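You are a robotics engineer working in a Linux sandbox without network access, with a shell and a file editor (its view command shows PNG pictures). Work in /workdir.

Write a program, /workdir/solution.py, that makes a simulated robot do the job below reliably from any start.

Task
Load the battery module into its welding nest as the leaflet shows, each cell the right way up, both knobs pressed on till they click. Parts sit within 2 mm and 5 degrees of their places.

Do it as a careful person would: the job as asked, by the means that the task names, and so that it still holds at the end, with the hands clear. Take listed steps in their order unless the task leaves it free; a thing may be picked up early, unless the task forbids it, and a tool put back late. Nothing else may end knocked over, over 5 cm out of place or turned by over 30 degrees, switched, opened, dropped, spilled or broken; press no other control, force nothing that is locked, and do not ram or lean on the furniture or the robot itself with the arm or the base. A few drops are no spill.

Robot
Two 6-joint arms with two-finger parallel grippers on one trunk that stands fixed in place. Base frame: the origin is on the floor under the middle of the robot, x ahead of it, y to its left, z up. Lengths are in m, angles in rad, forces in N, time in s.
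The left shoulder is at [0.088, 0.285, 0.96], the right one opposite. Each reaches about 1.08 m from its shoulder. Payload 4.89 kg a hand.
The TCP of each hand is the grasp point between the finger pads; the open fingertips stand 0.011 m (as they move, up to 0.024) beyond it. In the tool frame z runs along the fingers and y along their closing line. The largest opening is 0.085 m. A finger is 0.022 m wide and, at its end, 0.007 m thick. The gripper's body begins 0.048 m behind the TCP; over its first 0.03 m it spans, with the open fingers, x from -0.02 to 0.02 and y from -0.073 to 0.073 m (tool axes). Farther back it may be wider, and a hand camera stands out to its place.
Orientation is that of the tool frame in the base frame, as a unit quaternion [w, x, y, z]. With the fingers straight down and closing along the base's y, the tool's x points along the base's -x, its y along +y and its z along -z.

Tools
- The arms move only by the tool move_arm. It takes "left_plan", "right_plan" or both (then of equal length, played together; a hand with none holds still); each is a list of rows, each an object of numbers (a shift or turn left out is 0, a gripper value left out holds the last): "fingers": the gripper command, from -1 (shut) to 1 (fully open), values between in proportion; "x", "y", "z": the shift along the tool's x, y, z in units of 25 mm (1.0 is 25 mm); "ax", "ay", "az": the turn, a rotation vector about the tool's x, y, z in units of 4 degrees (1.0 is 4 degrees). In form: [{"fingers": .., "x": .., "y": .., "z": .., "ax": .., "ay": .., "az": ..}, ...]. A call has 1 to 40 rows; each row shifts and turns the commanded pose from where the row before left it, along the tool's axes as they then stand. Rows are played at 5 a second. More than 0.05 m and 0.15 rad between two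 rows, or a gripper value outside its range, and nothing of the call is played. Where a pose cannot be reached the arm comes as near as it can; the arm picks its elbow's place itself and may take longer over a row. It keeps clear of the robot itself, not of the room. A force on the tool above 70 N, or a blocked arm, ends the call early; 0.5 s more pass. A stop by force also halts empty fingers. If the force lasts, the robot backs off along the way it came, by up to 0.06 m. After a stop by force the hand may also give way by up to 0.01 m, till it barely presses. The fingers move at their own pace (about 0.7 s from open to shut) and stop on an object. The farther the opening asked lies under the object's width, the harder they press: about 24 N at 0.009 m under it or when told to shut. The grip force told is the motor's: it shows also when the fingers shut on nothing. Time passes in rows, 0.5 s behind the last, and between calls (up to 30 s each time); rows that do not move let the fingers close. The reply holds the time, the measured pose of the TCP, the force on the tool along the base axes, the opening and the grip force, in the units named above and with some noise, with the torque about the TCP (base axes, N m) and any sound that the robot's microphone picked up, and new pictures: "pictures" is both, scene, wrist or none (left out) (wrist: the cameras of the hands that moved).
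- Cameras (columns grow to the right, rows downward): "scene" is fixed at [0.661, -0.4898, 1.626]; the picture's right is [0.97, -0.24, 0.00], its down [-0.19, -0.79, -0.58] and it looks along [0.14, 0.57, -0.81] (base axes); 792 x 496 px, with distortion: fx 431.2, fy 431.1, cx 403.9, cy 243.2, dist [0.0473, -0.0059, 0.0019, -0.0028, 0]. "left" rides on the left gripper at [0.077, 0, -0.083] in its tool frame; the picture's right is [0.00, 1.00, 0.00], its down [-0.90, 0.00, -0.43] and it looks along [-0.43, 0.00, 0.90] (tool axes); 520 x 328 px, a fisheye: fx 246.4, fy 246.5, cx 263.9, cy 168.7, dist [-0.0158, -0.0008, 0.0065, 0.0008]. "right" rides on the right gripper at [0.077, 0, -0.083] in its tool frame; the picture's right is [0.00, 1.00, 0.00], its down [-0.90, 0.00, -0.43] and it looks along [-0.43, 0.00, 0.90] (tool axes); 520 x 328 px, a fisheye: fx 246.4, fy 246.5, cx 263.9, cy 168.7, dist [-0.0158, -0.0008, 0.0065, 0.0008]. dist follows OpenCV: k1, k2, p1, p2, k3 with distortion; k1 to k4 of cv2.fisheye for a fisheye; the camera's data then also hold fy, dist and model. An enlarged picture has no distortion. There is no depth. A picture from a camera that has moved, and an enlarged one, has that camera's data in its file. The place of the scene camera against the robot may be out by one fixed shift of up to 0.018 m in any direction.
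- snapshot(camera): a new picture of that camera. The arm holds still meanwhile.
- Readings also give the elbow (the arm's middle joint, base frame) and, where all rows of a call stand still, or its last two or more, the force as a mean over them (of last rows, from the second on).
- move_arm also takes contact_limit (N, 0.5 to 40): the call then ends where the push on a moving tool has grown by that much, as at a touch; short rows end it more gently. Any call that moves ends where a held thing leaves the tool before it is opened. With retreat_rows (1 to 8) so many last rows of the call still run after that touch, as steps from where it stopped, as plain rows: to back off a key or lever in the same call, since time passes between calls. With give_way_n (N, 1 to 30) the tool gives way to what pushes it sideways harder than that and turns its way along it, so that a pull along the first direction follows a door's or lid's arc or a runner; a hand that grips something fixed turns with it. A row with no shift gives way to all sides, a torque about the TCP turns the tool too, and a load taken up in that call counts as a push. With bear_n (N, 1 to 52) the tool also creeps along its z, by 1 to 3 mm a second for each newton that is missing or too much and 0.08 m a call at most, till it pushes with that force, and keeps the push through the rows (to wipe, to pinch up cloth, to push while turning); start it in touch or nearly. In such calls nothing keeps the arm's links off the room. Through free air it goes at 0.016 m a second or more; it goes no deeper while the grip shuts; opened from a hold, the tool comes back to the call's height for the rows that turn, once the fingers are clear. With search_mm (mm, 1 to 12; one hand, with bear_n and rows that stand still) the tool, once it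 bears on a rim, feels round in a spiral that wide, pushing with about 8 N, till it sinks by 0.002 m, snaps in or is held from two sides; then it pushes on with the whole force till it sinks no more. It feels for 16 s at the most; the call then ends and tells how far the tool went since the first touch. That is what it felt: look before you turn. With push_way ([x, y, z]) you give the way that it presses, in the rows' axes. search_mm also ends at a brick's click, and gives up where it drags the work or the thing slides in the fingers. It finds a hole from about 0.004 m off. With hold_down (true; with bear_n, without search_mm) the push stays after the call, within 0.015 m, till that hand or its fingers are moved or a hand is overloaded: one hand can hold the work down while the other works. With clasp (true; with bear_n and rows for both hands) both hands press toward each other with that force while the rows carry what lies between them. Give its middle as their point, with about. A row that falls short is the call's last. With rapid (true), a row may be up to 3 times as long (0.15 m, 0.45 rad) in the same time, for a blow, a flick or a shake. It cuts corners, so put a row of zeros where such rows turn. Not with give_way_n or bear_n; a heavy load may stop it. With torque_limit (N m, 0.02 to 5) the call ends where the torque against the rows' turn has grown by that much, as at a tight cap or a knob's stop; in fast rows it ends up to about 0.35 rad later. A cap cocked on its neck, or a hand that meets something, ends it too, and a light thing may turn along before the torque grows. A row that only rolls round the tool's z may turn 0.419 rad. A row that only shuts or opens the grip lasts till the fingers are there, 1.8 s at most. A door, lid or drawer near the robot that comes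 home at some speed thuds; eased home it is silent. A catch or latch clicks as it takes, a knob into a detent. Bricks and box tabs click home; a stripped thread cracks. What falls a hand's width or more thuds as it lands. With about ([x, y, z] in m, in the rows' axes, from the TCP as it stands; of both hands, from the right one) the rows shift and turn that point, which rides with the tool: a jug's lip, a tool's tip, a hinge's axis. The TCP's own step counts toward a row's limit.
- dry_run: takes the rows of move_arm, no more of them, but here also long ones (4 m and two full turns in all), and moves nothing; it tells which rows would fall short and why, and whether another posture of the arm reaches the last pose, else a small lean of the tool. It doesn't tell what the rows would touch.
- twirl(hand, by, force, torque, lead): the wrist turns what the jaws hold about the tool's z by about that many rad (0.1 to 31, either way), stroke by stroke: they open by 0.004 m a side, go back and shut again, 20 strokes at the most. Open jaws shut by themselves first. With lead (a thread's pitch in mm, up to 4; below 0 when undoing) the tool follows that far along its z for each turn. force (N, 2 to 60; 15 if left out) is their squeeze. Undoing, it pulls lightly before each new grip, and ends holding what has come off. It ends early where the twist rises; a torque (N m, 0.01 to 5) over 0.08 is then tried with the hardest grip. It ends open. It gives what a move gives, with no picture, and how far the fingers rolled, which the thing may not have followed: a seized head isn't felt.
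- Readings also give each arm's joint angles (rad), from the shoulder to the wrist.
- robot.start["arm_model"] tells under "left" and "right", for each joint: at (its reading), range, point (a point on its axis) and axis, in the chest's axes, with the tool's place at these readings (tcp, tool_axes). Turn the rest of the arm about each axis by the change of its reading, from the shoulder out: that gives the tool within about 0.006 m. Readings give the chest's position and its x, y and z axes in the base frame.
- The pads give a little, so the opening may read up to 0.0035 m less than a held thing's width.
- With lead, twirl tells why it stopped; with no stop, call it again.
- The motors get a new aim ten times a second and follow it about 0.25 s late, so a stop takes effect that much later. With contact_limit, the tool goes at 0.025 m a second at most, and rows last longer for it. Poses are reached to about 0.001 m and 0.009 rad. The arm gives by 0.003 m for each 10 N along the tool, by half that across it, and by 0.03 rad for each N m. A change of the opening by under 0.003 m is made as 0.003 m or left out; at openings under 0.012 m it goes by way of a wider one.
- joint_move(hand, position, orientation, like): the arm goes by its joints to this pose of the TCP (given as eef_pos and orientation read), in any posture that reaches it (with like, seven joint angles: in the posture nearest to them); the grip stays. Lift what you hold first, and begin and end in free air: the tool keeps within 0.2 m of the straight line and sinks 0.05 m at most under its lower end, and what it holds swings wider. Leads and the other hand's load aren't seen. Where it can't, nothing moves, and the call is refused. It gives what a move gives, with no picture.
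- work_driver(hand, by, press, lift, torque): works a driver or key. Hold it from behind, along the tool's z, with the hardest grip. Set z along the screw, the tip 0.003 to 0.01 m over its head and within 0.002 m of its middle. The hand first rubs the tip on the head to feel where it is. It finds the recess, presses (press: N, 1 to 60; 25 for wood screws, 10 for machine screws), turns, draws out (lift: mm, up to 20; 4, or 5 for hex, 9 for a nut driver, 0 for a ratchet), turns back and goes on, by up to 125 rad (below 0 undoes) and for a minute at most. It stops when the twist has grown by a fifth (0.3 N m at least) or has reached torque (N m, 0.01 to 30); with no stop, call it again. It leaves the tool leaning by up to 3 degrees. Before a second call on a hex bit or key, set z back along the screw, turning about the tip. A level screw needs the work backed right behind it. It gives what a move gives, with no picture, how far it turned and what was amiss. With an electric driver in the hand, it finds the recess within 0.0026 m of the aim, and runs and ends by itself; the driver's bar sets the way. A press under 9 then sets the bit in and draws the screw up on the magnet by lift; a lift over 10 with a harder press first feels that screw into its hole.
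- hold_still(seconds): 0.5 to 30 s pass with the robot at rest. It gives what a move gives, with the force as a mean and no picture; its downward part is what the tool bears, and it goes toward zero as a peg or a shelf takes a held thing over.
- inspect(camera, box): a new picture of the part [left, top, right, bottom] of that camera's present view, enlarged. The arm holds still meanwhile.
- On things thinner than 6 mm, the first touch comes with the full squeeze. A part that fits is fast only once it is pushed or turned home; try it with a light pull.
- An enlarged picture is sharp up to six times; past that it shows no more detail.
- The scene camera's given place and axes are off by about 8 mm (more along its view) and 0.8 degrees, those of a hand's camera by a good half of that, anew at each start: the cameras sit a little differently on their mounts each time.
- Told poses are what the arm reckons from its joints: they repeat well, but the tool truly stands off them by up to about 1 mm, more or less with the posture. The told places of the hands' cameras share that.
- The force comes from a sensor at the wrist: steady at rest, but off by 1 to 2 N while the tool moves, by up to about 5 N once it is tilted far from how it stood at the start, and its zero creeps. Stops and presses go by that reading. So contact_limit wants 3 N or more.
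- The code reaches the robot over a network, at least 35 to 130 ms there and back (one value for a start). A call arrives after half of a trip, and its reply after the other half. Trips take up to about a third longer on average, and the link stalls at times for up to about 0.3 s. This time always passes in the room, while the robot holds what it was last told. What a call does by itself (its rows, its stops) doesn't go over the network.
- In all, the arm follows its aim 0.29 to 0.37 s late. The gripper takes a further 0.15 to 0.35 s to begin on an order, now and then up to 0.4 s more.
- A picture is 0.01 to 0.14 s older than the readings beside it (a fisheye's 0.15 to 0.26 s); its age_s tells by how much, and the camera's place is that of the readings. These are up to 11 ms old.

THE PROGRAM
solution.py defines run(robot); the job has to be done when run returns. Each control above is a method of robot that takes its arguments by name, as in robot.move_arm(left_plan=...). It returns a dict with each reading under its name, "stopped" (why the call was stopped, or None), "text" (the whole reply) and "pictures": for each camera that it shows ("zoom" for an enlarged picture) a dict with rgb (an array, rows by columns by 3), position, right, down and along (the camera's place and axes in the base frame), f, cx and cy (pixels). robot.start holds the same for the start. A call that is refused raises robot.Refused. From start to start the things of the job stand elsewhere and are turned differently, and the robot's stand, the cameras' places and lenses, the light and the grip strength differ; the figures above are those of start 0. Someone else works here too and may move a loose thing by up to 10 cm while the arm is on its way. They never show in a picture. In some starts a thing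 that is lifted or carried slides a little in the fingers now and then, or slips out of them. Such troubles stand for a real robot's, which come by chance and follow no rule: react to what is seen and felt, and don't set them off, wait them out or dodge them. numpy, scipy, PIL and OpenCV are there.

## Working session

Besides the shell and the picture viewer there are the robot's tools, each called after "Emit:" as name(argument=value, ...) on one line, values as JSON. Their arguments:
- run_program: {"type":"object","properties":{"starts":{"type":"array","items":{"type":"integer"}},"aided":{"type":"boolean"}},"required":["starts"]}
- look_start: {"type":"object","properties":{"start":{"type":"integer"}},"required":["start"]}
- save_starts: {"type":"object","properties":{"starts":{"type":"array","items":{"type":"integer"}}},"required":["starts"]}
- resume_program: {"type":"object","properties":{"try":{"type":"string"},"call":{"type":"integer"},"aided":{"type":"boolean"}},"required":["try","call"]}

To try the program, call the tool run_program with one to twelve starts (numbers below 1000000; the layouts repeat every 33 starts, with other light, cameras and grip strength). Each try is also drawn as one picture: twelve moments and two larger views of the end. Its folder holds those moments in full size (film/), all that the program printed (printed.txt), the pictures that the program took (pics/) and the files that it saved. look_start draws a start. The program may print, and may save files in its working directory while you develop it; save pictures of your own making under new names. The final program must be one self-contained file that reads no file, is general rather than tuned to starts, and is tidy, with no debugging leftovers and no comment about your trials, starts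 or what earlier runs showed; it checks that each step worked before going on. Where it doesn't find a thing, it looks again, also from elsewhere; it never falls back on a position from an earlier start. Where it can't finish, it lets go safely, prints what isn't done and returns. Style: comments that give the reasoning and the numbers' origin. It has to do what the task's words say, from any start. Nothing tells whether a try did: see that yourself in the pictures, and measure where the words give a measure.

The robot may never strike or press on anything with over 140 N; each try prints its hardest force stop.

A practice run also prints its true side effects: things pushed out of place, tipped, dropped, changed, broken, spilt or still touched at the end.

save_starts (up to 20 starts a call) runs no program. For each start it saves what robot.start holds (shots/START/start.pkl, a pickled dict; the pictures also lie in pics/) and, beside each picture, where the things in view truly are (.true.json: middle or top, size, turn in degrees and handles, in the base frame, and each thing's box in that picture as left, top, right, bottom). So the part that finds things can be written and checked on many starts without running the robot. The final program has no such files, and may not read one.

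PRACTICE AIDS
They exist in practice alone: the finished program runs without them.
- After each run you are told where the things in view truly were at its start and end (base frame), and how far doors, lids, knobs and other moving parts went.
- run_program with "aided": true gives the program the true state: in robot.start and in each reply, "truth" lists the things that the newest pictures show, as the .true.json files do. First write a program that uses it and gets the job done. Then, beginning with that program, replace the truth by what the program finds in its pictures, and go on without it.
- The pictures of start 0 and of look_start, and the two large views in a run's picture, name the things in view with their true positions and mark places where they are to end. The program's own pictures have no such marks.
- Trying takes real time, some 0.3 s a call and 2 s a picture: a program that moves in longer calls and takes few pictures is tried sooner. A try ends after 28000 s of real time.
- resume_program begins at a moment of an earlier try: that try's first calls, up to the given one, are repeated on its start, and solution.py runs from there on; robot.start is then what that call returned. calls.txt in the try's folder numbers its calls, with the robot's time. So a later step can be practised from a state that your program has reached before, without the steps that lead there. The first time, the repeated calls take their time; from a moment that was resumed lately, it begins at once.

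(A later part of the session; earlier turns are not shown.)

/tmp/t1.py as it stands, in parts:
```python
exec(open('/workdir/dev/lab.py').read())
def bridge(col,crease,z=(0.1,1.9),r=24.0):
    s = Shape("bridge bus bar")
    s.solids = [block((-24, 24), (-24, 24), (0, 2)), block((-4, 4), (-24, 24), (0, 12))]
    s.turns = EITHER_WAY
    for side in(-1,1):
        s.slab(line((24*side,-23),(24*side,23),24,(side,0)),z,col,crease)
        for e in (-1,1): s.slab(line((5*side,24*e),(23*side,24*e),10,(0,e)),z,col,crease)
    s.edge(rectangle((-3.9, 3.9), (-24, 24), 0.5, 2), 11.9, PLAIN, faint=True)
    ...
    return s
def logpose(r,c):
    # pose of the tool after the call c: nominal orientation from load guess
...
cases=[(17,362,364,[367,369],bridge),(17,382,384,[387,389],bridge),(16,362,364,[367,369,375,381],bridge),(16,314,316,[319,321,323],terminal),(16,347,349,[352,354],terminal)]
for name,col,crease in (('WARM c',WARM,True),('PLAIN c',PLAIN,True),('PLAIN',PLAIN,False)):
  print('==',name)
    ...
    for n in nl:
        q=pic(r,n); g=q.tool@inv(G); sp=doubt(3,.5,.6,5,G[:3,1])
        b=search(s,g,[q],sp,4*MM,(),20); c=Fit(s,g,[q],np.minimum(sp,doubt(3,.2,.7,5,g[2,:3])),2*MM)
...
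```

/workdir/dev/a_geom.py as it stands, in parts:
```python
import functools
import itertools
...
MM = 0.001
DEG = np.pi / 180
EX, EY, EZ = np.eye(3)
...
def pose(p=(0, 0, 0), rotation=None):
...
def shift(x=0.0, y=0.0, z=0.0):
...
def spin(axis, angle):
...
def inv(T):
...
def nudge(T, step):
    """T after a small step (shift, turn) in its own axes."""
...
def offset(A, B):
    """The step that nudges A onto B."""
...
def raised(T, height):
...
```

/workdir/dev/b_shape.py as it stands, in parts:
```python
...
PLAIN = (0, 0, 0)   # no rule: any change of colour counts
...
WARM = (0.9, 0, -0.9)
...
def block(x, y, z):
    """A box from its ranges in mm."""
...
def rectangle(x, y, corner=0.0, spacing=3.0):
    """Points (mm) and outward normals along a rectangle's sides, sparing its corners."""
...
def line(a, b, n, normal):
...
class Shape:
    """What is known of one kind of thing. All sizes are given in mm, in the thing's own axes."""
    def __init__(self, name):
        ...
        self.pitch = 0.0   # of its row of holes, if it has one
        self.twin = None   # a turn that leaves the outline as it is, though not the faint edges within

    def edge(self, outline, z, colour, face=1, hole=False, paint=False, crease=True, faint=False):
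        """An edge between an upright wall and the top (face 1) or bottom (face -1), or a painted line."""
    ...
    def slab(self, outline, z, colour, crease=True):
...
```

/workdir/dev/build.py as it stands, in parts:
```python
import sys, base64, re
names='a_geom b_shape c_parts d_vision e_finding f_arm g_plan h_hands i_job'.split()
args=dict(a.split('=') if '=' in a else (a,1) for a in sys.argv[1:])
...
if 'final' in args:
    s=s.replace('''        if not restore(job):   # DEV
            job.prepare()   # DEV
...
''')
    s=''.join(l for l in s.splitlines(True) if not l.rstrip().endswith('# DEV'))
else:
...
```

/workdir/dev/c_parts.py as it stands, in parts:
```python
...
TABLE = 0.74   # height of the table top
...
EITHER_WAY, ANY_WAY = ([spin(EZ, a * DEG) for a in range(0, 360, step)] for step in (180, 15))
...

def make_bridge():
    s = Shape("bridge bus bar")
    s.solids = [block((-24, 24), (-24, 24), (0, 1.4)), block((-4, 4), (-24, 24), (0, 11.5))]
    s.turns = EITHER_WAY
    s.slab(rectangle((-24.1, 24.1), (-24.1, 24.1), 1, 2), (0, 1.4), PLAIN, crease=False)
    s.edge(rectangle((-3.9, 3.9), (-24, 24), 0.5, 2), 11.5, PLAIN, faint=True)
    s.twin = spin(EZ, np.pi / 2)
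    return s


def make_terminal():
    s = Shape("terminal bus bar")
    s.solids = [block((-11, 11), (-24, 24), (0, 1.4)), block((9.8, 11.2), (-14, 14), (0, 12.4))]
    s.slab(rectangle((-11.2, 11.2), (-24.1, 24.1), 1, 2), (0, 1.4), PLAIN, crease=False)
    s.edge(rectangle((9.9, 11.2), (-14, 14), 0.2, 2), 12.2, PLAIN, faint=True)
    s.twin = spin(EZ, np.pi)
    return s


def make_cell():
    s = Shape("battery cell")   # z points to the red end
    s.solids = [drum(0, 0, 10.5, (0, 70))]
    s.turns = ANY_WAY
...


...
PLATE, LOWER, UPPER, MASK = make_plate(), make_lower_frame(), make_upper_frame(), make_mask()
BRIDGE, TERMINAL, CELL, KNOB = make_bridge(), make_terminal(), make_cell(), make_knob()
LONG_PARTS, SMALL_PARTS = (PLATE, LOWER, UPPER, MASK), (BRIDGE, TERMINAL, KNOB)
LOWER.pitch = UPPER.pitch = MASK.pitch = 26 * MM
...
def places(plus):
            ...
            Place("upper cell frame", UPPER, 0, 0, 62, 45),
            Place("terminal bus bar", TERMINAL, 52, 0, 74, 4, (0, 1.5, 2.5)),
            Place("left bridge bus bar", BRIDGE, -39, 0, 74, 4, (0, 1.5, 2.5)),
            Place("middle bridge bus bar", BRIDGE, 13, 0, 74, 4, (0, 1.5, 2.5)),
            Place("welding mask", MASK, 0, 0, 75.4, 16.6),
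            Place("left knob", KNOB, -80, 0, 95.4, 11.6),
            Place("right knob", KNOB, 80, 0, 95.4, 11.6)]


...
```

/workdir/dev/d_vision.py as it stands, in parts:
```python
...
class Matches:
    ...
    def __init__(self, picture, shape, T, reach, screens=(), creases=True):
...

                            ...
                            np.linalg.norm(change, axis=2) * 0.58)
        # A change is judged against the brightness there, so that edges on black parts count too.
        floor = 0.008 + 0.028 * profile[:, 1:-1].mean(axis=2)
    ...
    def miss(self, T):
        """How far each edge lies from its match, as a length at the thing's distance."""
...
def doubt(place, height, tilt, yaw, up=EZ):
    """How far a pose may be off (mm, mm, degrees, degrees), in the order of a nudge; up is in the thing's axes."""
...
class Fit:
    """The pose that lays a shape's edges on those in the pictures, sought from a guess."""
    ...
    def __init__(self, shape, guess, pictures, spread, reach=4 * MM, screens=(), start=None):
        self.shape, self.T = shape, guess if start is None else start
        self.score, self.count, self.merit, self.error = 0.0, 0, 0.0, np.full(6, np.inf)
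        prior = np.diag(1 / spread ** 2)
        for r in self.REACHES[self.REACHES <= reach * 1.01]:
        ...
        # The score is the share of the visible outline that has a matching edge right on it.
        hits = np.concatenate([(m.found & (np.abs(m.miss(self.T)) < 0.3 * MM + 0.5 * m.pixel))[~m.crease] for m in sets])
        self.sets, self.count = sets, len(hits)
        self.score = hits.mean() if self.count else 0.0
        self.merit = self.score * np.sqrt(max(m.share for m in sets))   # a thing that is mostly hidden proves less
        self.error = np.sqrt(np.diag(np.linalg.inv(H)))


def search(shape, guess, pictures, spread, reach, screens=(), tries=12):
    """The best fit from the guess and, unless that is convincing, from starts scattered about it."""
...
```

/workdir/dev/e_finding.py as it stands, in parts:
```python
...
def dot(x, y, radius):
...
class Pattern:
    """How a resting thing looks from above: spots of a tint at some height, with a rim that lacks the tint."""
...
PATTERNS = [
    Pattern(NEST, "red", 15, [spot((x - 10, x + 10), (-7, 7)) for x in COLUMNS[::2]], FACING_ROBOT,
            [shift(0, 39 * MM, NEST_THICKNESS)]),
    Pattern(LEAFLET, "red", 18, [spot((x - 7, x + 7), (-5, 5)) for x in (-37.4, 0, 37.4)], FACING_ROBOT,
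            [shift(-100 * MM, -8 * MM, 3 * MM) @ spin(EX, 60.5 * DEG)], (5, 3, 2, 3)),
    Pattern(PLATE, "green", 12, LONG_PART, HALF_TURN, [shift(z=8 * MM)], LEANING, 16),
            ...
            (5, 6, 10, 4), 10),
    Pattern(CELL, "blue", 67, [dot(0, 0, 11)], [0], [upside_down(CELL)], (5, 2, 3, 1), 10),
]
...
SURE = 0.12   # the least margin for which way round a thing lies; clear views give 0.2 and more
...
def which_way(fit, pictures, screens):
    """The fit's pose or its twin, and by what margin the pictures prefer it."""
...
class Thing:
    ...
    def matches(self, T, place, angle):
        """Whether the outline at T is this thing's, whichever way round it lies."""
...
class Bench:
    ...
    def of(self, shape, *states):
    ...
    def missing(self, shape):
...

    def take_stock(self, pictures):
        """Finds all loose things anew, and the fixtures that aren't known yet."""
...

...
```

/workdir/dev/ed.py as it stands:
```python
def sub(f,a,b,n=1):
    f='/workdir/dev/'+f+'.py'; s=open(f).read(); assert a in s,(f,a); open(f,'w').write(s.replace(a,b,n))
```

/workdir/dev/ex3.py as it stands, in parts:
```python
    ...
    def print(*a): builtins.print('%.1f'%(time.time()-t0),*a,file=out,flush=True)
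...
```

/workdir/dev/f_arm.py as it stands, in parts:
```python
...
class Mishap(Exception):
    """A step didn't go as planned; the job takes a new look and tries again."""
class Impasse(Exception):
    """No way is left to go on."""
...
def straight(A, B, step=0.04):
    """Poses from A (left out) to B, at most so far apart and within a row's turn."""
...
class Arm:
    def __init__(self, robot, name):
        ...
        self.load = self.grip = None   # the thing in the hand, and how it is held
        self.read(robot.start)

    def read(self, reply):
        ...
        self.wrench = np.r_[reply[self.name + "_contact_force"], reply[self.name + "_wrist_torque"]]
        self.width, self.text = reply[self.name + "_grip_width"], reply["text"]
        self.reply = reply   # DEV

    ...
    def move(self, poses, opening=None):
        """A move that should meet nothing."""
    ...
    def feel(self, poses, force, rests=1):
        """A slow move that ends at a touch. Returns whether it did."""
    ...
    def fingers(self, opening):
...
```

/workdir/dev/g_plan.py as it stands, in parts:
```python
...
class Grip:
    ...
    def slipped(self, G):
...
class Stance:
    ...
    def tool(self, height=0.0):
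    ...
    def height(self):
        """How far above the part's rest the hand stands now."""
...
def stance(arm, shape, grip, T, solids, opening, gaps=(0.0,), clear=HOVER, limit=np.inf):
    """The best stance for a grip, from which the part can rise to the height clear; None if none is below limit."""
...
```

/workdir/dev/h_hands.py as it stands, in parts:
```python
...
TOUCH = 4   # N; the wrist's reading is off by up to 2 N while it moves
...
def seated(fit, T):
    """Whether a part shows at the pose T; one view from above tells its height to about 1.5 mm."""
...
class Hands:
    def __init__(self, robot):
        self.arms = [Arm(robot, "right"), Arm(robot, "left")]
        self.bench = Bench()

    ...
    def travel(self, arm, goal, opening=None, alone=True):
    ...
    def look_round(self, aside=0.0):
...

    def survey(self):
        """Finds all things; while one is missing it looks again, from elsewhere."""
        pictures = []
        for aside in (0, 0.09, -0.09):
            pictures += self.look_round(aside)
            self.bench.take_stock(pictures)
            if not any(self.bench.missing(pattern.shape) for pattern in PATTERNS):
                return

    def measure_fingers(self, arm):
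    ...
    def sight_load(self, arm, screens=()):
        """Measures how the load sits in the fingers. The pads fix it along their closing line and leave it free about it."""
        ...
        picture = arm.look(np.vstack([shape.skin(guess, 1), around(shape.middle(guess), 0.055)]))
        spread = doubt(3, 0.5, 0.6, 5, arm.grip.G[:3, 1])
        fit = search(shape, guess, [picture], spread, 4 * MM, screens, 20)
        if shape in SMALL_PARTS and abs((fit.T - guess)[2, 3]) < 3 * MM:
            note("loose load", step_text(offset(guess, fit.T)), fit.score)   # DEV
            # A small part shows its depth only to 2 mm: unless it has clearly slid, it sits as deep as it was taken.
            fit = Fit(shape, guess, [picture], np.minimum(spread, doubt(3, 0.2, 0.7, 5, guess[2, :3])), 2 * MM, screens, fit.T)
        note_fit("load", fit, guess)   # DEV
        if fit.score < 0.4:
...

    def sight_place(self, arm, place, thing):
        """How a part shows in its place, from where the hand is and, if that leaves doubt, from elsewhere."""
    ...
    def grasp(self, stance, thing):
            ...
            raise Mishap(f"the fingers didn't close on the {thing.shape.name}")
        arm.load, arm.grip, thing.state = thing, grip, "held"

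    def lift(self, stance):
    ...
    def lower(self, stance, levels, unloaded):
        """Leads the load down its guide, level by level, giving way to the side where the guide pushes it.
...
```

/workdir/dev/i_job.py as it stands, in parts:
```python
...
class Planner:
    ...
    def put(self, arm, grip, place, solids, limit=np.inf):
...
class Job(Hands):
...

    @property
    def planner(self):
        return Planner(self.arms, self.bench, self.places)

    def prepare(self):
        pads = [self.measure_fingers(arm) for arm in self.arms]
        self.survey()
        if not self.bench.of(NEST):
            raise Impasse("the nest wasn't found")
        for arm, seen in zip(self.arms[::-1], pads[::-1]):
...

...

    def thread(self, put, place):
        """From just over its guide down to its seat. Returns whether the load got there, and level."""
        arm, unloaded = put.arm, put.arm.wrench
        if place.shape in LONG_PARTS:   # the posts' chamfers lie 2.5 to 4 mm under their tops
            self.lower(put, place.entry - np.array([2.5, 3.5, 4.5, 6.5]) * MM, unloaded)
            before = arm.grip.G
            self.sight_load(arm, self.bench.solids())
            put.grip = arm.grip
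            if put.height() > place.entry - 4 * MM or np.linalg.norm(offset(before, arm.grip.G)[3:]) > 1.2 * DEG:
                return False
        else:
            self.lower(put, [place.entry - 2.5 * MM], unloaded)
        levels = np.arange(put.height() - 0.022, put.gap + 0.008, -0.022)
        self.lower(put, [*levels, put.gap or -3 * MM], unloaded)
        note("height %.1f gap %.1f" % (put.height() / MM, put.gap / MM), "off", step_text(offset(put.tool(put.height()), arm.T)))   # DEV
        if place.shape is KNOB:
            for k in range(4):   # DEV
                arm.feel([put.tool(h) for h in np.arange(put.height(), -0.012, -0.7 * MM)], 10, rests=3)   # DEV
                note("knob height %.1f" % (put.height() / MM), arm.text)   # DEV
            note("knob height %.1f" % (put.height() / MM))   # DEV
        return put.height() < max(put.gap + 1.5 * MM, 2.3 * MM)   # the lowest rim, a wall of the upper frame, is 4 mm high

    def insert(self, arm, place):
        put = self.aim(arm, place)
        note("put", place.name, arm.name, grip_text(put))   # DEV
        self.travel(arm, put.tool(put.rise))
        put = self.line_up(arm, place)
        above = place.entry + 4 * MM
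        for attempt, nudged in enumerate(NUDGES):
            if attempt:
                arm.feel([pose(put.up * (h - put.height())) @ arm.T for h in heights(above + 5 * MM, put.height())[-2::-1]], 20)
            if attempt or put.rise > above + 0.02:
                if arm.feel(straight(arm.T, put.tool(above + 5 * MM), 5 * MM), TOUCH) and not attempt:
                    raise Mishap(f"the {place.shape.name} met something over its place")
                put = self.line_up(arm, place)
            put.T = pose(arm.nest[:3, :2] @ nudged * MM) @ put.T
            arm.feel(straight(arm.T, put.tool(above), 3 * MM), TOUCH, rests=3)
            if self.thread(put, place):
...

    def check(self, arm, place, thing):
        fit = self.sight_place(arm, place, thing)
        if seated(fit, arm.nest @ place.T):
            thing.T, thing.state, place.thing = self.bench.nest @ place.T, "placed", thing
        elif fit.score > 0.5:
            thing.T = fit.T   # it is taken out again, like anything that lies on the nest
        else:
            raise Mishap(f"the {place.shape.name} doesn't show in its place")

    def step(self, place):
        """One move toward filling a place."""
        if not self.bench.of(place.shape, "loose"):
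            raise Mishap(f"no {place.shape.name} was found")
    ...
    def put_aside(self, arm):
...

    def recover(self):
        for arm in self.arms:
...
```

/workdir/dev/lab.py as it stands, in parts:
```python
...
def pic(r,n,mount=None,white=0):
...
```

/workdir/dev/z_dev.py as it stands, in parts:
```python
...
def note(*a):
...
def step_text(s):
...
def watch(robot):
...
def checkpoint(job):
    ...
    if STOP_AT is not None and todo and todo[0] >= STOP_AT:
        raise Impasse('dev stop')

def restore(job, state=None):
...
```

```bash
cd /workdir && cat > /tmp/e2.py <<'EOF'
exec(open('/workdir/dev/ed.py').read())
sub('b_shape','''        self.twin = None   # a turn''','''        self.two_sided = False   # whether its background may have more of its tint as well as less
        self.twin = None   # a turn''')
sub('d_vision','''        # A change is judged against''','''        strength = np.abs(strength) if shape.two_sided else strength
        # A change is judged against''')
s=open('/workdir/dev/c_parts.py').read()
a,b=s.index('def make_bridge'),s.index('def make_cell')
s=s[:a]+'''def make_bridge():
    s = Shape("bridge bus bar")   # 2 mm sheet, bent to a hollow ridge
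    s.solids = [block((-24, 24), (-24, 24), (0, 2)), block((-4, 4), (-24, 24), (0, 12))]
    s.turns, s.twin, s.two_sided = EITHER_WAY, spin(EZ, np.pi / 2), True   # copper is warmer than the table, paler than the frame
    for side in (-1, 1):
        s.slab(line((24.2 * side, -23), (24.2 * side, 23), 24, (side, 0)), (0.1, 1.9), WARM)
        for end in (-1, 1):
            s.slab(line((5 * side, 24.2 * end), (23 * side, 24.2 * end), 10, (0, end)), (0.1, 1.9), WARM)
    s.edge(rectangle((-3.9, 3.9), (-24.2, 24.2), 0.5, 2), 11.9, PLAIN, faint=True)
    return s


def make_terminal():
    s = Shape("terminal bus bar")
    s.solids = [block((-11, 11), (-24, 24), (0, 2)), block((9.2, 11.2), (-14, 14), (0, 13))]
    s.twin, s.two_sided = spin(EZ, np.pi), True
    s.slab(rectangle((-11.2, 11.2), (-24.2, 24.2), 1, 2), (0.1, 1.9), WARM)
    s.edge(rectangle((9.3, 11.1), (-14, 14), 0.2, 2), 12.9, PLAIN, faint=True)
    return s


'''+s[b:]
s=s.replace('0, 0, 75.4, 16.6','0, 0, 76, 16').replace('95.4, 11.6','96, 11')
open('/workdir/dev/c_parts.py','w').write(s)
EOF
python3 /tmp/e2.py; python3 - <<'EOF'
s=open('/tmp/t1.py').read()
a,b=s.index('def bridge'),s.index('def logpose')
s=s[:a]+'''import copy
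def variant(S):
    def mk(col,crease):
        s=copy.deepcopy(S)
        if not crease: s.edges[s.edges[:,15]==1,15]=0
        return s
    return mk
bridge,terminal=variant(BRIDGE),variant(TERMINAL)
'''+s[b:]
s=s.replace("(('WARM c',WARM,True),('PLAIN c',PLAIN,True),('PLAIN',PLAIN,False))","(('c',WARM,True),('no crease',WARM,False))")
open('/tmp/t1.py','w').write(s)
EOF
OPENBLAS_NUM_THREADS=1 python3 /tmp/t1.py
```

```text
== c
17 362 sight 1.00 (643.2 47.1 739.6) yaw 65.1 tilt 0.1 vs ref [-0.0 0.1 -0.4 | -0.03 0.01 0.02]
     367 loose 0.85 [0.1 0.3 0.8 | 1.18 -0.06 -0.07] pinned 0.78 [-0.1 -0.6 0.0 | 0.12 -0.08 -0.02]
     369 loose 0.68 [-0.0 0.8 1.2 | 1.44 0.00 0.04] pinned 0.58 [-0.1 -0.3 0.0 | 0.03 -0.04 0.04]
17 382 sight 1.00 (942.9 151.2 739.9) yaw 164.0 tilt 0.0 vs ref [-0.0 -0.0 -0.1 | -0.00 0.00 0.01]
     387 loose 0.86 [-0.3 -0.2 0.2 | 0.02 -0.49 0.05] pinned 0.85 [-0.6 -0.2 0.0 | -0.02 -0.27 0.02]
     389 loose 0.89 [0.4 0.2 1.6 | 0.06 1.91 0.03] pinned 0.74 [-0.4 -0.2 0.0 | -0.02 -0.06 -0.04]
16 362 sight 1.00 (643.5 47.2 739.7) yaw 65.1 tilt 0.1 vs ref [0.0 0.1 -0.2 | 0.01 -0.00 0.01]
     367 loose 0.81 [0.0 -0.1 0.5 | 0.72 -0.08 -0.08] pinned 0.80 [0.0 -0.7 0.0 | 0.13 -0.08 -0.05]
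     369 loose 0.68 [0.0 0.4 0.9 | 1.05 -0.02 -0.03] pinned 0.64 [-0.1 -0.6 0.0 | 0.13 0.00 0.01]
     375 loose 0.64 [-0.0 0.1 0.7 | 1.33 0.00 -0.01] pinned 0.63 [-0.1 -0.5 0.0 | 0.09 -0.08 -0.09]
     381 loose 0.65 [0.1 0.2 0.7 | 1.45 -0.04 0.02] pinned 0.64 [-0.1 -0.6 0.0 | 0.12 -0.04 0.03]
16 314 sight 0.98 (715.1 -119.8 740.1) yaw -0.1 tilt 0.0 vs ref [0.0 -0.0 -0.0 | 0.00 0.00 -0.00]
     319 loose 0.97 [0.7 0.1 1.2 | -0.00 -0.04 0.01] pinned 0.68 [0.1 0.1 0.0 | 0.02 -0.02 -0.04]
     321 loose 0.95 [-3.6 -0.0 -1.5 | -0.04 -0.58 0.09] pinned 0.76 [-0.0 0.1 0.0 | -0.00 -0.04 -0.01]
     323 loose 1.00 [-0.2 0.1 0.4 | 0.02 0.87 -0.03] pinned 1.00 [0.1 -0.0 0.0 | 0.01 0.01 -0.03]
16 347 sight 1.00 (716.5 -41.0 740.0) yaw -90.1 tilt 0.1 vs ref [-0.0 0.0 -0.0 | 0.00 -0.00 0.00]
     352 loose 0.96 [-0.4 -0.0 0.4 | 0.03 -0.27 0.04] pinned 0.04 [0.4 0.0 -0.0 | 0.00 0.07 0.00]
     354 loose 0.96 [-0.4 0.0 0.4 | 0.01 0.07 0.01] pinned 0.96 [-0.7 -0.0 0.0 | 0.00 0.06 -0.00]
== no crease
17 362 sight 1.00 (643.3 47.0 739.5) yaw 65.1 tilt 0.1 vs ref [-0.0 -0.0 -0.4 | -0.04 0.00 0.03]
     367 loose 0.87 [0.1 0.4 0.8 | 0.91 -0.03 -0.05] pinned 0.81 [-0.1 -0.3 0.0 | -0.00 -0.01 0.06]
     369 loose 0.67 [-0.0 1.0 1.3 | 1.27 -0.05 -0.05] pinned 0.56 [-0.1 -0.3 0.0 | -0.03 -0.10 -0.04]
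17 382 sight 1.00 (942.9 151.2 739.9) yaw 164.0 tilt 0.0 vs ref [-0.1 -0.0 -0.1 | -0.01 -0.00 -0.04]
     387 loose 0.86 [-0.3 -0.2 0.3 | -0.00 -0.56 0.04] pinned 0.85 [-0.6 -0.2 0.0 | -0.04 -0.25 0.00]
     389 loose 0.89 [0.3 0.2 1.6 | 0.04 1.86 0.00] pinned 0.74 [-0.5 -0.2 0.0 | -0.01 -0.11 -0.02]
16 362 sight 1.00 (643.6 47.2 739.8) yaw 65.1 tilt 0.1 vs ref [0.0 -0.0 -0.1 | 0.03 -0.00 0.03]
     367 loose 0.83 [0.0 0.1 0.5 | 0.45 -0.05 -0.05] pinned 0.85 [0.0 -0.4 0.0 | -0.02 -0.04 0.01]
     369 loose 0.68 [0.0 0.6 1.0 | 0.92 -0.06 -0.07] pinned 0.66 [-0.1 -0.4 0.0 | -0.01 -0.07 -0.08]
     375 loose 0.64 [-0.0 0.2 0.7 | 0.96 -0.05 -0.07] pinned 0.63 [-0.1 -0.5 0.0 | 0.09 -0.06 -0.06]
     381 loose 0.65 [0.0 0.3 0.7 | 1.20 -0.07 -0.03] pinned 0.64 [-0.1 -0.5 0.0 | 0.10 -0.07 -0.02]
16 314 sight 0.98 (715.0 -119.8 740.1) yaw -0.1 tilt 0.0 vs ref [-0.0 -0.0 -0.0 | 0.00 -0.00 -0.00]
     319 loose 0.97 [0.7 0.0 1.4 | -0.01 -0.14 0.02] pinned 0.68 [0.1 0.0 0.0 | -0.00 -0.01 0.00]
     321 loose 0.95 [-3.6 -0.0 -1.5 | -0.04 -0.71 0.09] pinned 0.76 [0.1 0.1 0.0 | -0.01 -0.01 -0.01]
     323 loose 1.00 [-0.1 0.1 0.5 | -0.00 0.20 0.01] pinned 1.00 [0.1 -0.0 0.0 | -0.01 -0.01 0.01]
16 347 sight 1.00 (716.5 -41.0 740.0) yaw -90.1 tilt 0.1 vs ref [0.0 0.0 -0.0 | -0.00 0.00 -0.08]
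     352 loose 0.96 [-0.5 0.0 0.3 | 0.02 -0.30 0.03] pinned 0.96 [-0.7 0.0 0.0 | 0.02 -0.06 0.03]
     354 loose 0.96 [-0.6 -0.0 0.2 | -0.00 0.07 -0.00] pinned 0.96 [-0.7 -0.0 0.0 | 0.00 0.05 -0.00]
```

```bash
cd /workdir && cat > /tmp/e3.py <<'EOF'
exec(open('/workdir/dev/ed.py').read())
sub('c_parts','(0.1, 1.9), WARM)','(0.1, 1.9), WARM, crease=False)',3)
sub('d_vision','''        self.score, self.count, self.merit, self.error = 0.0, 0, 0.0, np.full(6, np.inf)
''','''        self.score = self.merit = self.detail = self.count = 0
        self.error = np.full(6, np.inf)   # DEV
''')
sub('d_vision','''        hits = np.concatenate([(m.found & (np.abs(m.miss(self.T)) < 0.3 * MM + 0.5 * m.pixel))[~m.crease] for m in sets])
        self.sets, self.count = sets, len(hits)
        self.score = hits.mean() if self.count else 0.0
''','''        hits = np.concatenate([m.found & (np.abs(m.miss(self.T)) < 0.3 * MM + 0.5 * m.pixel) for m in sets])
        outline = ~np.concatenate([m.crease for m in sets])
        self.sets, self.count = sets, outline.sum()
        self.score = hits[outline].mean() if self.count else 0.0
        self.detail = hits.mean()   # with the faint edges within, which show only in some light
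''')
sub('d_vision','''        self.error = np.sqrt(np.diag(np.linalg.inv(H)))
''','''        self.error = np.sqrt(np.diag(np.linalg.inv(H)))   # DEV
''')
EOF
python3 /tmp/e3.py; grep -n "\.error" dev/[a-i]_*.py; python3 - <<'EOF'
s=open('/tmp/t1.py').read()
s=s.replace("(('c',WARM,True),('no crease',WARM,False))","(('no crease',WARM,False),)")
a=s.index("        q=pic(r,n)")
s=s[:a]+'''        q=pic(r,n); g0=q.tool@inv(G); sp=doubt(3,.5,.6,5,G[:3,1]); out=[]
        for dx,dz,dr in ((0,0,0),(0,1.5,0),(0,3,0),(0,6,0),(2,0,0),(0,2,5)):
            g=q.tool@shift(dx*MM,0,-dz*MM)@spin(EY,dr*DEG)@inv(G)
            b=search(s,g,[q],sp,4*MM,(),20); c=Fit(s,g,[q],doubt(.5,.2,.5,.5),2*MM)
            w=c if c.detail>b.detail-.2 else b
            e=offset(q.tool@inv(g0)@g0@G@inv(G)@G if 0 else g0,w.T)
            out.append('%s %.2f/%.2f (%.1f %.1f %.1f|%.0f)'%('H' if w is c else 'L',c.detail,b.detail,*(e[:3]/MM),np.linalg.norm(e[3:])/DEG))
        print('    ',n,'  '.join(out))
'''
open('/tmp/t1.py','w').write(s)
EOF
OPENBLAS_NUM_THREADS=1 python3 /tmp/t1.py | grep -v sight
```

```text
dev/d_vision.py:152:        self.error = np.full(6, np.inf)   # DEV
dev/d_vision.py:174:        self.error = np.sqrt(np.diag(np.linalg.inv(H)))   # DEV
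== no crease
     367 H 0.81/0.91 (-0.1 -0.2 0.1|0)  H 0.87/0.91 (0.0 0.4 1.4|0)  L 0.61/0.91 (0.1 0.4 0.9|1)  L 0.13/0.91 (0.1 0.6 1.1|1)  L 0.41/0.90 (0.1 0.4 0.9|1)  L 0.68/0.88 (0.1 1.1 1.0|3)
     369 H 0.65/0.76 (-0.1 -0.3 0.0|0)  H 0.69/0.70 (-0.1 0.5 1.5|0)  L 0.49/0.73 (0.0 1.5 2.1|2)  L 0.25/0.64 (0.1 5.3 3.7|3)  H 0.52/0.65 (0.0 2.0 -0.3|0)  H 0.66/0.68 (0.1 2.7 1.8|5)
     387 H 0.68/0.78 (-0.3 -0.2 0.1|0)  L 0.39/0.78 (-0.2 -0.2 0.4|1)  L 0.36/0.66 (1.6 -0.1 0.6|1)  L 0.09/0.61 (1.8 0.2 1.8|1)  L 0.40/0.78 (-0.2 -0.2 0.3|1)  L 0.40/0.61 (1.5 0.2 1.7|1)
     389 H 0.57/0.74 (-0.3 -0.2 0.1|0)  H 0.59/0.74 (0.7 0.2 1.4|0)  H 0.63/0.74 (0.9 -0.1 2.8|0)  L 0.25/0.73 (0.8 0.2 1.9|2)  L 0.38/0.73 (0.5 0.2 1.7|2)  L 0.50/0.71 (1.7 0.2 1.7|1)
     367 H 0.84/0.87 (0.0 -0.2 0.1|0)  H 0.79/0.86 (0.0 0.4 1.4|0)  L 0.41/0.91 (0.0 -0.8 0.6|3)  L 0.12/0.88 (0.0 -0.4 1.1|3)  H 0.68/0.87 (0.0 1.9 -0.3|0)  L 0.60/0.88 (0.0 -0.3 1.0|3)
     369 H 0.71/0.77 (-0.1 -0.3 0.0|0)  H 0.74/0.81 (0.1 0.5 1.5|0)  L 0.43/0.70 (0.1 4.5 1.2|4)  L 0.20/0.65 (0.1 1.9 3.0|1)  L 0.42/0.81 (0.1 1.0 1.5|1)  H 0.60/0.69 (0.1 2.5 1.8|5)
     375 H 0.72/0.73 (-0.1 -0.4 0.0|0)  H 0.71/0.71 (0.0 0.4 1.5|0)  L 0.38/0.67 (0.0 4.6 1.5|4)  L 0.23/0.61 (0.0 2.7 4.6|0)  L 0.40/0.64 (-0.1 4.1 -0.3|2)  H 0.56/0.66 (0.1 2.5 1.8|5)
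     381 H 0.67/0.74 (-0.0 -0.4 0.0|0)  H 0.71/0.71 (-0.0 0.3 1.5|0)  L 0.43/0.77 (0.1 5.0 2.4|6)  L 0.34/0.66 (0.1 6.1 3.6|5)  L 0.48/0.71 (0.0 5.0 0.3|1)  H 0.64/0.66 (0.1 2.5 1.8|5)
     319 H 0.82/0.76 (0.1 0.0 0.0|0)  H 0.77/0.73 (0.5 0.0 1.5|0)  H 0.69/0.69 (-0.2 -0.2 3.0|0)  L 0.00/0.69 (-0.2 -0.2 3.1|0)  H 0.67/0.77 (-1.9 0.0 0.0|0)  H 0.63/0.77 (-2.3 -0.2 2.8|5)
     321 H 0.85/0.56 (0.1 0.1 0.0|0)  H 0.75/0.48 (-0.6 0.1 1.4|0)  H 0.65/0.52 (-0.1 0.1 3.0|0)  L 0.14/0.77 (-2.1 -0.1 5.1|1)  H 0.39/0.47 (-1.8 0.1 0.0|0)  H 0.60/0.52 (-2.4 0.1 2.8|5)
     323 H 1.00/1.00 (0.1 -0.0 0.0|0)  L 0.79/1.00 (-0.2 0.1 0.6|0)  L 0.62/1.00 (-0.3 0.1 0.7|0)  L 0.00/1.00 (-0.4 0.1 1.0|0)  L 0.42/1.00 (-0.2 0.1 0.6|1)  L 0.57/1.00 (-0.9 0.0 1.2|5)
     352 H 0.80/0.98 (-0.5 -0.0 0.1|0)  H 0.94/0.98 (0.2 0.0 1.5|0)  L 0.12/0.98 (0.7 0.0 1.9|1)  L 0.18/0.88 (-2.1 0.0 8.9|11)  L 0.00/0.98 (0.1 -0.0 1.1|1)  L 0.30/0.88 (1.0 -0.0 2.3|1)
     354 H 0.96/0.98 (-0.6 0.0 0.1|0)  H 0.98/0.98 (0.2 -0.0 1.5|0)  L 0.14/0.98 (0.2 0.0 1.3|0)  L 0.00/0.63 (-2.9 0.0 9.0|5)  L 0.06/0.98 (-0.2 -0.0 0.7|0)  L 0.60/0.98 (0.5 0.0 1.7|1)
```

```bash
cd /workdir && cat > /tmp/e4.py <<'EOF'
exec(open('/workdir/dev/ed.py').read())
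sub('h_hands','''        spread = doubt(3, 0.5, 0.6, 5, arm.grip.G[:3, 1])
        fit = search(shape, guess, [picture], spread, 4 * MM, screens, 20)
        if shape in SMALL_PARTS and abs((fit.T - guess)[2, 3]) < 3 * MM:
            note("loose load", step_text(offset(guess, fit.T)), fit.score)   # DEV
            # A small part shows its depth only to 2 mm: unless it has clearly slid, it sits as deep as it was taken.
            fit = Fit(shape, guess, [picture], np.minimum(spread, doubt(3, 0.2, 0.7, 5, guess[2, :3])), 2 * MM, screens, fit.T)
''','''        fit = search(shape, guess, [picture], doubt(3, 0.5, 0.6, 5, arm.grip.G[:3, 1]), 4 * MM, screens, 20)
        if shape in (*BARS, KNOB):   # a small part shows its depth only to 2 mm: unless it has clearly slid, it sits as taken
            firm = Fit(shape, guess, [picture], doubt(0.4, 0.2, 0.5, 0.5), 2 * MM, screens)
            note("loose load", step_text(offset(guess, fit.T)), "%.2f firm %.2f" % (fit.detail, firm.detail))   # DEV
            fit = firm if firm.detail > fit.detail - 0.2 and firm.score > 0.4 else fit
''')
sub('c_parts','LONG_PARTS, SMALL_PARTS = (PLATE, LOWER, UPPER, MASK), (BRIDGE, TERMINAL, KNOB)','LONG_PARTS, BARS = (PLATE, LOWER, UPPER, MASK), (BRIDGE, TERMINAL)')
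sub('c_parts','(0, 1.5, 2.5))','(1.5, 2.5))',3)
sub('h_hands','''        arm.load, arm.grip, thing.state = thing, grip, "held"
''','''        # The pads centre the thing and turn it to face them; along them it stays where the hand met it.
        arm.grip = grip.slipped(nudge(grip.G, offset(stance.tool(), arm.T) * (1, 0, 1, 0, 1, 0)))
        arm.load, thing.state = thing, "held"
''')
sub('f_arm','''        self.width, self.text = reply[self.name + "_grip_width"], reply["text"]
''','''        self.width = reply[self.name + "_grip_width"]
        self.heard += " ".join(line for line in reply["text"].splitlines() if line.startswith("heard"))
''')
sub('f_arm','''        self.read(robot.start)
''','''        self.heard = ""
        self.read(robot.start)
''')
s=open('/workdir/dev/i_job.py').read()
a,b=s.index('    def thread(self'),s.index('    def insert(self')
s=s[:a]+'''    def thread(self, put, place):
        """From just over its guide down to its seat. Returns whether the load got there, and level."""
        arm, unloaded = put.arm, put.arm.wrench
        arm.heard = ""
        if place.shape in LONG_PARTS:   # the posts' chamfers lie 2.5 to 4 mm under their tops
            self.lower(put, place.entry - np.array([2.5, 3.5, 4.5, 6.5]) * MM, unloaded)
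            before = arm.grip.G
            self.sight_load(arm, self.bench.solids())
            put.grip = arm.grip
            if put.height() > place.entry - 4 * MM or np.linalg.norm(offset(before, arm.grip.G)[3:]) > 1.2 * DEG:
                return False
        else:
            self.lower(put, [max(place.entry - 2.5 * MM, put.gap)], unloaded)
        if place.shape in BARS:   # a bay's walls have no chamfer: the bar either hangs free in it or bears on a wall
            note("bar height %.1f" % (put.height() / MM), np.round(arm.wrench - unloaded, 2))   # DEV
            if put.height() > put.gap + 0.4 * MM:
                self.lower(put, [put.gap], unloaded)
            note("bar height %.1f" % (put.height() / MM), np.round(arm.wrench - unloaded, 2))   # DEV
            return (arm.wrench - unloaded)[2] < 2 and put.height() < put.gap + 1.2 * MM
        levels = np.arange(put.height() - 0.022, put.gap + 0.008, -0.022)
        self.lower(put, [*levels, put.gap or -3 * MM], unloaded)
        note("height %.1f gap %.1f" % (put.height() / MM, put.gap / MM), "off", step_text(offset(put.tool(put.height()), arm.T)))   # DEV
        return self.click(put) if place.shape is KNOB else put.height() < put.gap + 1.5 * MM

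    def click(self, put):
        """Presses a knob, harder each time, till it is heard to click; a push fit takes 30 N at the most."""
        arm = put.arm
        for force in (12, 22, 32):
            if "snap" in arm.heard or "click" in arm.heard:
                return True
            if put.height() > 6 * MM:   # it stands on the post's top
                return False
            arm.feel([pose(-put.up * h) @ arm.T for h in np.arange(1, 20) * 0.7 * MM], force)
            note("knob height %.1f" % (put.height() / MM), arm.heard)   # DEV
        return "snap" in arm.heard or "click" in arm.heard

'''+s[b:]
a,b=s.index('    def check(self'),s.index('    def step(self')
s=s[:a]+'''    def check(self, arm, place, thing):
        """Looks whether a thing sits in its place, and the right way round."""
        fit, solids = self.sight_place(arm, place, thing), self.bench.solids(thing)
        if fit.score <= 0.5:
            raise Mishap(f"the {place.shape.name} doesn't show in its place")
        T, certainty = which_way(fit, [fit.sets[0].picture], solids)
        note("which way", T is fit.T, certainty)   # DEV
        thing.T = T if certainty > SURE else fit.T   # if it isn't right it is taken out again, like anything on the nest
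        if thing.T is fit.T and seated(fit, arm.nest @ place.T):
            thing.T, thing.state, place.thing = self.bench.nest @ place.T, "placed", thing

'''+s[b:]
a=s.index('    def recover(self')
s=s[:a]+'''    def recover(self, place):
        """Clears the hands and finds everything anew. What was lost over its place may have dropped right into it."""
        for arm in self.arms:
            if arm.load:
                self.put_aside(arm)
        self.survey(1)
        T = self.bench.nest @ place.T
        thing = next((t for t in self.bench.of(place.shape, "loose") if t.matches(T, 8 * MM, 15 * DEG)), None)
        if place.shape is not KNOB and (thing or self.bench.missing(place.shape)):
            thing, arm = thing or Thing(place.shape, T, "loose"), self.arms[int(T[1, 3] > 0)]
            with contextlib.suppress(Mishap):
                self.check(arm, place, thing)
                self.bench.things += [thing] * (thing not in self.bench.things)
        if self.bench.incomplete:
            self.survey()

    def work(self):
        """Fills the places in order; it gives up on one after 8 mishaps or 30 moves."""
        moves, mishaps, upset = 0, 0, False
        while not self.places or self.undone:
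            left = len(self.undone)
            try:
                if not self.places:
                    self.prepare()
                elif upset:
                    self.recover(self.undone[0])
                else:
                    checkpoint(self)   # DEV
                    self.step(self.undone[0])
                moves, upset = moves + 1, False
            except (Mishap, self.robot.Refused) as mishap:
                print(f"Trying again: {mishap}")
                note("MISHAP", mishap)   # DEV
                mishaps, upset = mishaps + 1, True
            if len(self.undone) != left:
                moves, mishaps = 0, 0
            if moves >= 30 or mishaps >= 8:
                raise Impasse("too many tries")

    def withdraw(self):
        """Leaves both hands empty and clear of the table."""
        for arm in self.arms:
            with contextlib.suppress(Mishap, Impasse, self.robot.Refused):
                if arm.load:
                    self.put_aside(arm)
            with contextlib.suppress(Mishap, self.robot.Refused):
                if arm.load:   # with no better spot, it is lowered till it rests on something
                    top = arm.T
                    arm.feel(straight(top, raised(top, TABLE - top[2, 3]), 3 * MM), TOUCH)
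                    arm.fingers(arm.grip.release)
                    arm.load = None
                    arm.move(straight(arm.T, top, 0.02))
        for arm in sorted(self.arms, key=lambda arm: arm.T[2, 3]):
            with contextlib.suppress(Mishap, self.robot.Refused):
                self.travel(arm, arm.home, alone=False)


def run(robot):
    robot = watch(robot)   # DEV
    job = Job(robot)
    restore(job)   # DEV
    try:
        job.work()
        print("The module is loaded and both knobs have clicked.")
    except Impasse as impasse:
        print(f"Stopped: {impasse}. Not done: {', '.join(place.name for place in job.undone) or 'the whole job'}.")
        note("IMPASSE", impasse)   # DEV
    job.withdraw()
'''
s=s.replace('''    @property
    def planner(self):''','''    @property
    def undone(self):
        return [place for place in self.places if not place.thing]

    @property
    def planner(self):''')
s=s.replace('raise Impasse("the nest wasn\'t found")','raise Mishap("the nest wasn\'t found")')
open('/workdir/dev/i_job.py','w').write(s)
sub('a_geom','import functools','import contextlib\nimport functools')
sub('h_hands','''        self.arms = [Arm''','''        self.robot = robot
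        self.arms = [Arm''')
sub('h_hands','''    def survey(self):
        """Finds all things; while one is missing it looks again, from elsewhere."""
        pictures = []
        for aside in (0, 0.09, -0.09):
            pictures += self.look_round(aside)
            self.bench.take_stock(pictures)
            if not any(self.bench.missing(pattern.shape) for pattern in PATTERNS):
                return
''','''    def survey(self, rounds=3):
        """Finds all things; while one is missing it looks again, from elsewhere."""
        pictures = []
        for aside in (0, 0.09, -0.09)[:rounds]:
            pictures += self.look_round(aside)
            self.bench.take_stock(pictures)
            if not self.bench.incomplete:
                return
''')
sub('e_finding','''    def take_stock(self''','''    @property
    def incomplete(self):
        return any(self.missing(pattern.shape) for pattern in PATTERNS)

    def take_stock(self''')
sub('e_finding','''    Pattern(CELL, "blue", 67,''','''    Pattern(CELL, "red", 67, [dot(0, 0, 11)], [0], spread=(5, 2, 3, 1), tries=10),
    Pattern(CELL, "blue", 67,''')
s=open('/workdir/dev/build.py').read()
a,b=s.index("    s=s.replace('''        if not"),s.index("    s=''.join(l for l in s.splitlines")
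open('/workdir/dev/build.py','w').write(s[:a]+s[b:])
sub('z_dev',"        raise Impasse('dev stop')","        raise Impasse('dev stop')")
EOF
python3 /tmp/e4.py && python3 dev/build.py && grep -n "\.text" dev/[a-i]_*.py
```

```text
2196 lines
```

Emit:
run_program(starts=[20,3])

```text
start 20: the program ran to its end; ended at 972 s after 483 calls; force stops 0; side effects: none; picture: runs/018_start20/film.png
truly, at the start (base frame, m): insulating plate middle [0.703, -0.397, 0.748], turned -97.0 degrees; lower cell frame middle [0.937, -0.444, 0.777], turned 74.0 degrees; upper cell frame middle [0.826, -0.51, 0.758], turned -90.0 degrees; battery cell middle [0.798, 0.216, 0.775], turned 169.0 degrees; battery cell middle [0.874, 0.189, 0.775], turned 13.0 degrees; battery cell middle [0.828, 0.087, 0.775], turned -90.0 degrees; battery cell middle [0.918, 0.074, 0.775], turned 154.0 degrees; battery cell middle [0.828, 0.035, 0.775], turned -90.0 degrees; battery cell middle [0.882, 0.035, 0.775], turned -90.0 degrees; battery cell middle [0.828, -0.017, 0.775], turned -90.0 degrees; battery cell middle [0.882, -0.017, 0.775], turned -90.0 degrees; battery cell middle [0.802, -0.113, 0.775], turned 2.0 degrees; battery cell middle [0.893, -0.112, 0.775], turned 65.0 degrees; bridge bus bar middle [0.649, -0.165, 0.746], turned 173.0 degrees; bridge bus bar middle [0.676, -0.022, 0.746], turned -61.0 degrees; terminal bus bar middle [0.926, -0.202, 0.746], turned 25.0 degrees
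truly, at the end (base frame, m): insulating plate middle [0.835, -0.24, 0.757], turned -90.0 degrees; lower cell frame middle [0.835, -0.24, 0.788], turned 90.0 degrees; upper cell frame middle [0.835, -0.24, 0.825], turned -90.0 degrees; battery cell middle [0.848, -0.214, 0.794], turned 56.0 degrees; battery cell middle [0.848, -0.266, 0.794], turned -148.0 degrees; battery cell middle [0.822, -0.214, 0.794], turned -81.0 degrees; battery cell middle [0.822, -0.292, 0.794], turned 119.0 degrees; battery cell middle [0.822, -0.188, 0.794], turned -114.0 degrees; battery cell middle [0.822, -0.266, 0.794], turned 10.0 degrees; battery cell middle [0.848, -0.24, 0.794], turned -84.0 degrees; battery cell middle [0.822, -0.24, 0.794], turned -99.0 degrees; battery cell middle [0.848, -0.188, 0.794], turned 2.0 degrees; bridge bus bar middle [0.835, -0.201, 0.835], turned 90.0 degrees; bridge bus bar middle [0.835, -0.253, 0.835], turned -90.0 degrees; welding mask middle [0.835, -0.24, 0.841], turned -90.0 degrees; lock knob middle [0.835, -0.16, 0.863], turned -105.0 degrees
Trying again: the battery cell slipped out of the fingers
Trying again: the fingers didn't close on the bridge bus bar
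Trying again: the fingers didn't close on the bridge bus bar
The module is loaded and both knobs have clicked.

start 3: the program ran to its end; ended at 1261 s after 652 calls; force stops 0; side effects: none; picture: runs/018_start3/film.png
truly, at the start (base frame, m): insulating plate middle [0.736, -0.325, 0.752], turned -88.0 degrees; lower cell frame middle [0.905, -0.337, 0.779], turned -89.0 degrees; upper cell frame middle [0.826, -0.36, 0.758], turned -90.0 degrees; battery cell middle [0.828, 0.289, 0.775], turned -90.0 degrees; battery cell middle [0.882, 0.289, 0.775], turned -90.0 degrees; battery cell middle [0.828, 0.237, 0.775], turned -90.0 degrees; battery cell middle [0.882, 0.237, 0.775], turned -90.0 degrees; battery cell middle [0.828, 0.185, 0.775], turned -90.0 degrees; battery cell middle [0.917, 0.175, 0.775], turned 51.0 degrees; battery cell middle [0.828, 0.133, 0.775], turned -90.0 degrees; battery cell middle [0.882, 0.133, 0.775], turned -90.0 degrees; battery cell middle [0.828, 0.081, 0.775], turned -90.0 degrees; battery cell middle [0.882, 0.081, 0.775], turned -90.0 degrees; bridge bus bar middle [0.981, 0.188, 0.746], turned -82.0 degrees; bridge bus bar middle [0.923, -0.107, 0.746], turned 179.0 degrees; terminal bus bar middle [0.632, -0.22, 0.746], turned 62.0 degrees
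truly, at the end (base frame, m): insulating plate middle [0.835, -0.09, 0.757], turned -90.0 degrees; lower cell frame middle [0.835, -0.09, 0.788], turned -90.0 degrees; upper cell frame middle [0.835, -0.09, 0.825], turned -90.0 degrees; battery cell middle [0.848, -0.064, 0.794], turned -15.0 degrees; battery cell middle [0.848, -0.116, 0.794], turned -30.0 degrees; battery cell middle [0.822, -0.038, 0.794], turned -45.0 degrees; battery cell middle [0.822, -0.064, 0.794], turned -9.0 degrees; battery cell middle [0.822, -0.09, 0.794], turned -114.0 degrees; battery cell middle [0.822, -0.116, 0.794], turned 58.0 degrees; battery cell middle [0.848, -0.09, 0.794], turned -44.0 degrees; battery cell middle [0.822, -0.142, 0.794], turned -114.0 degrees; battery cell middle [0.848, -0.038, 0.794], turned -89.0 degrees; battery cell middle [0.848, -0.142, 0.794], turned 166.0 degrees; bridge bus bar middle [0.835, -0.051, 0.835], turned -89.0 degrees; bridge bus bar middle [0.836, -0.104, 0.835], turned 90.0 degrees; terminal bus bar middle [0.835, -0.142, 0.835], turned -90.0 degrees
Trying again: the fingers didn't close on the bridge bus bar
Trying again: the fingers didn't close on the bridge bus bar
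Trying again: the fingers didn't close on the bridge bus bar
Trying again: the fingers didn't close on the bridge bus bar
Trying again: the fingers didn't close on the bridge bus bar
Trying again: the fingers didn't close on the bridge bus bar
Trying again: the fingers didn't close on the bridge bus bar
Trying again: the fingers didn't close on the bridge bus bar
Trying again: the fingers didn't close on the bridge bus bar
Stopped: too many tries. Not done: middle bridge bus bar, welding mask, left knob, right knob.
```

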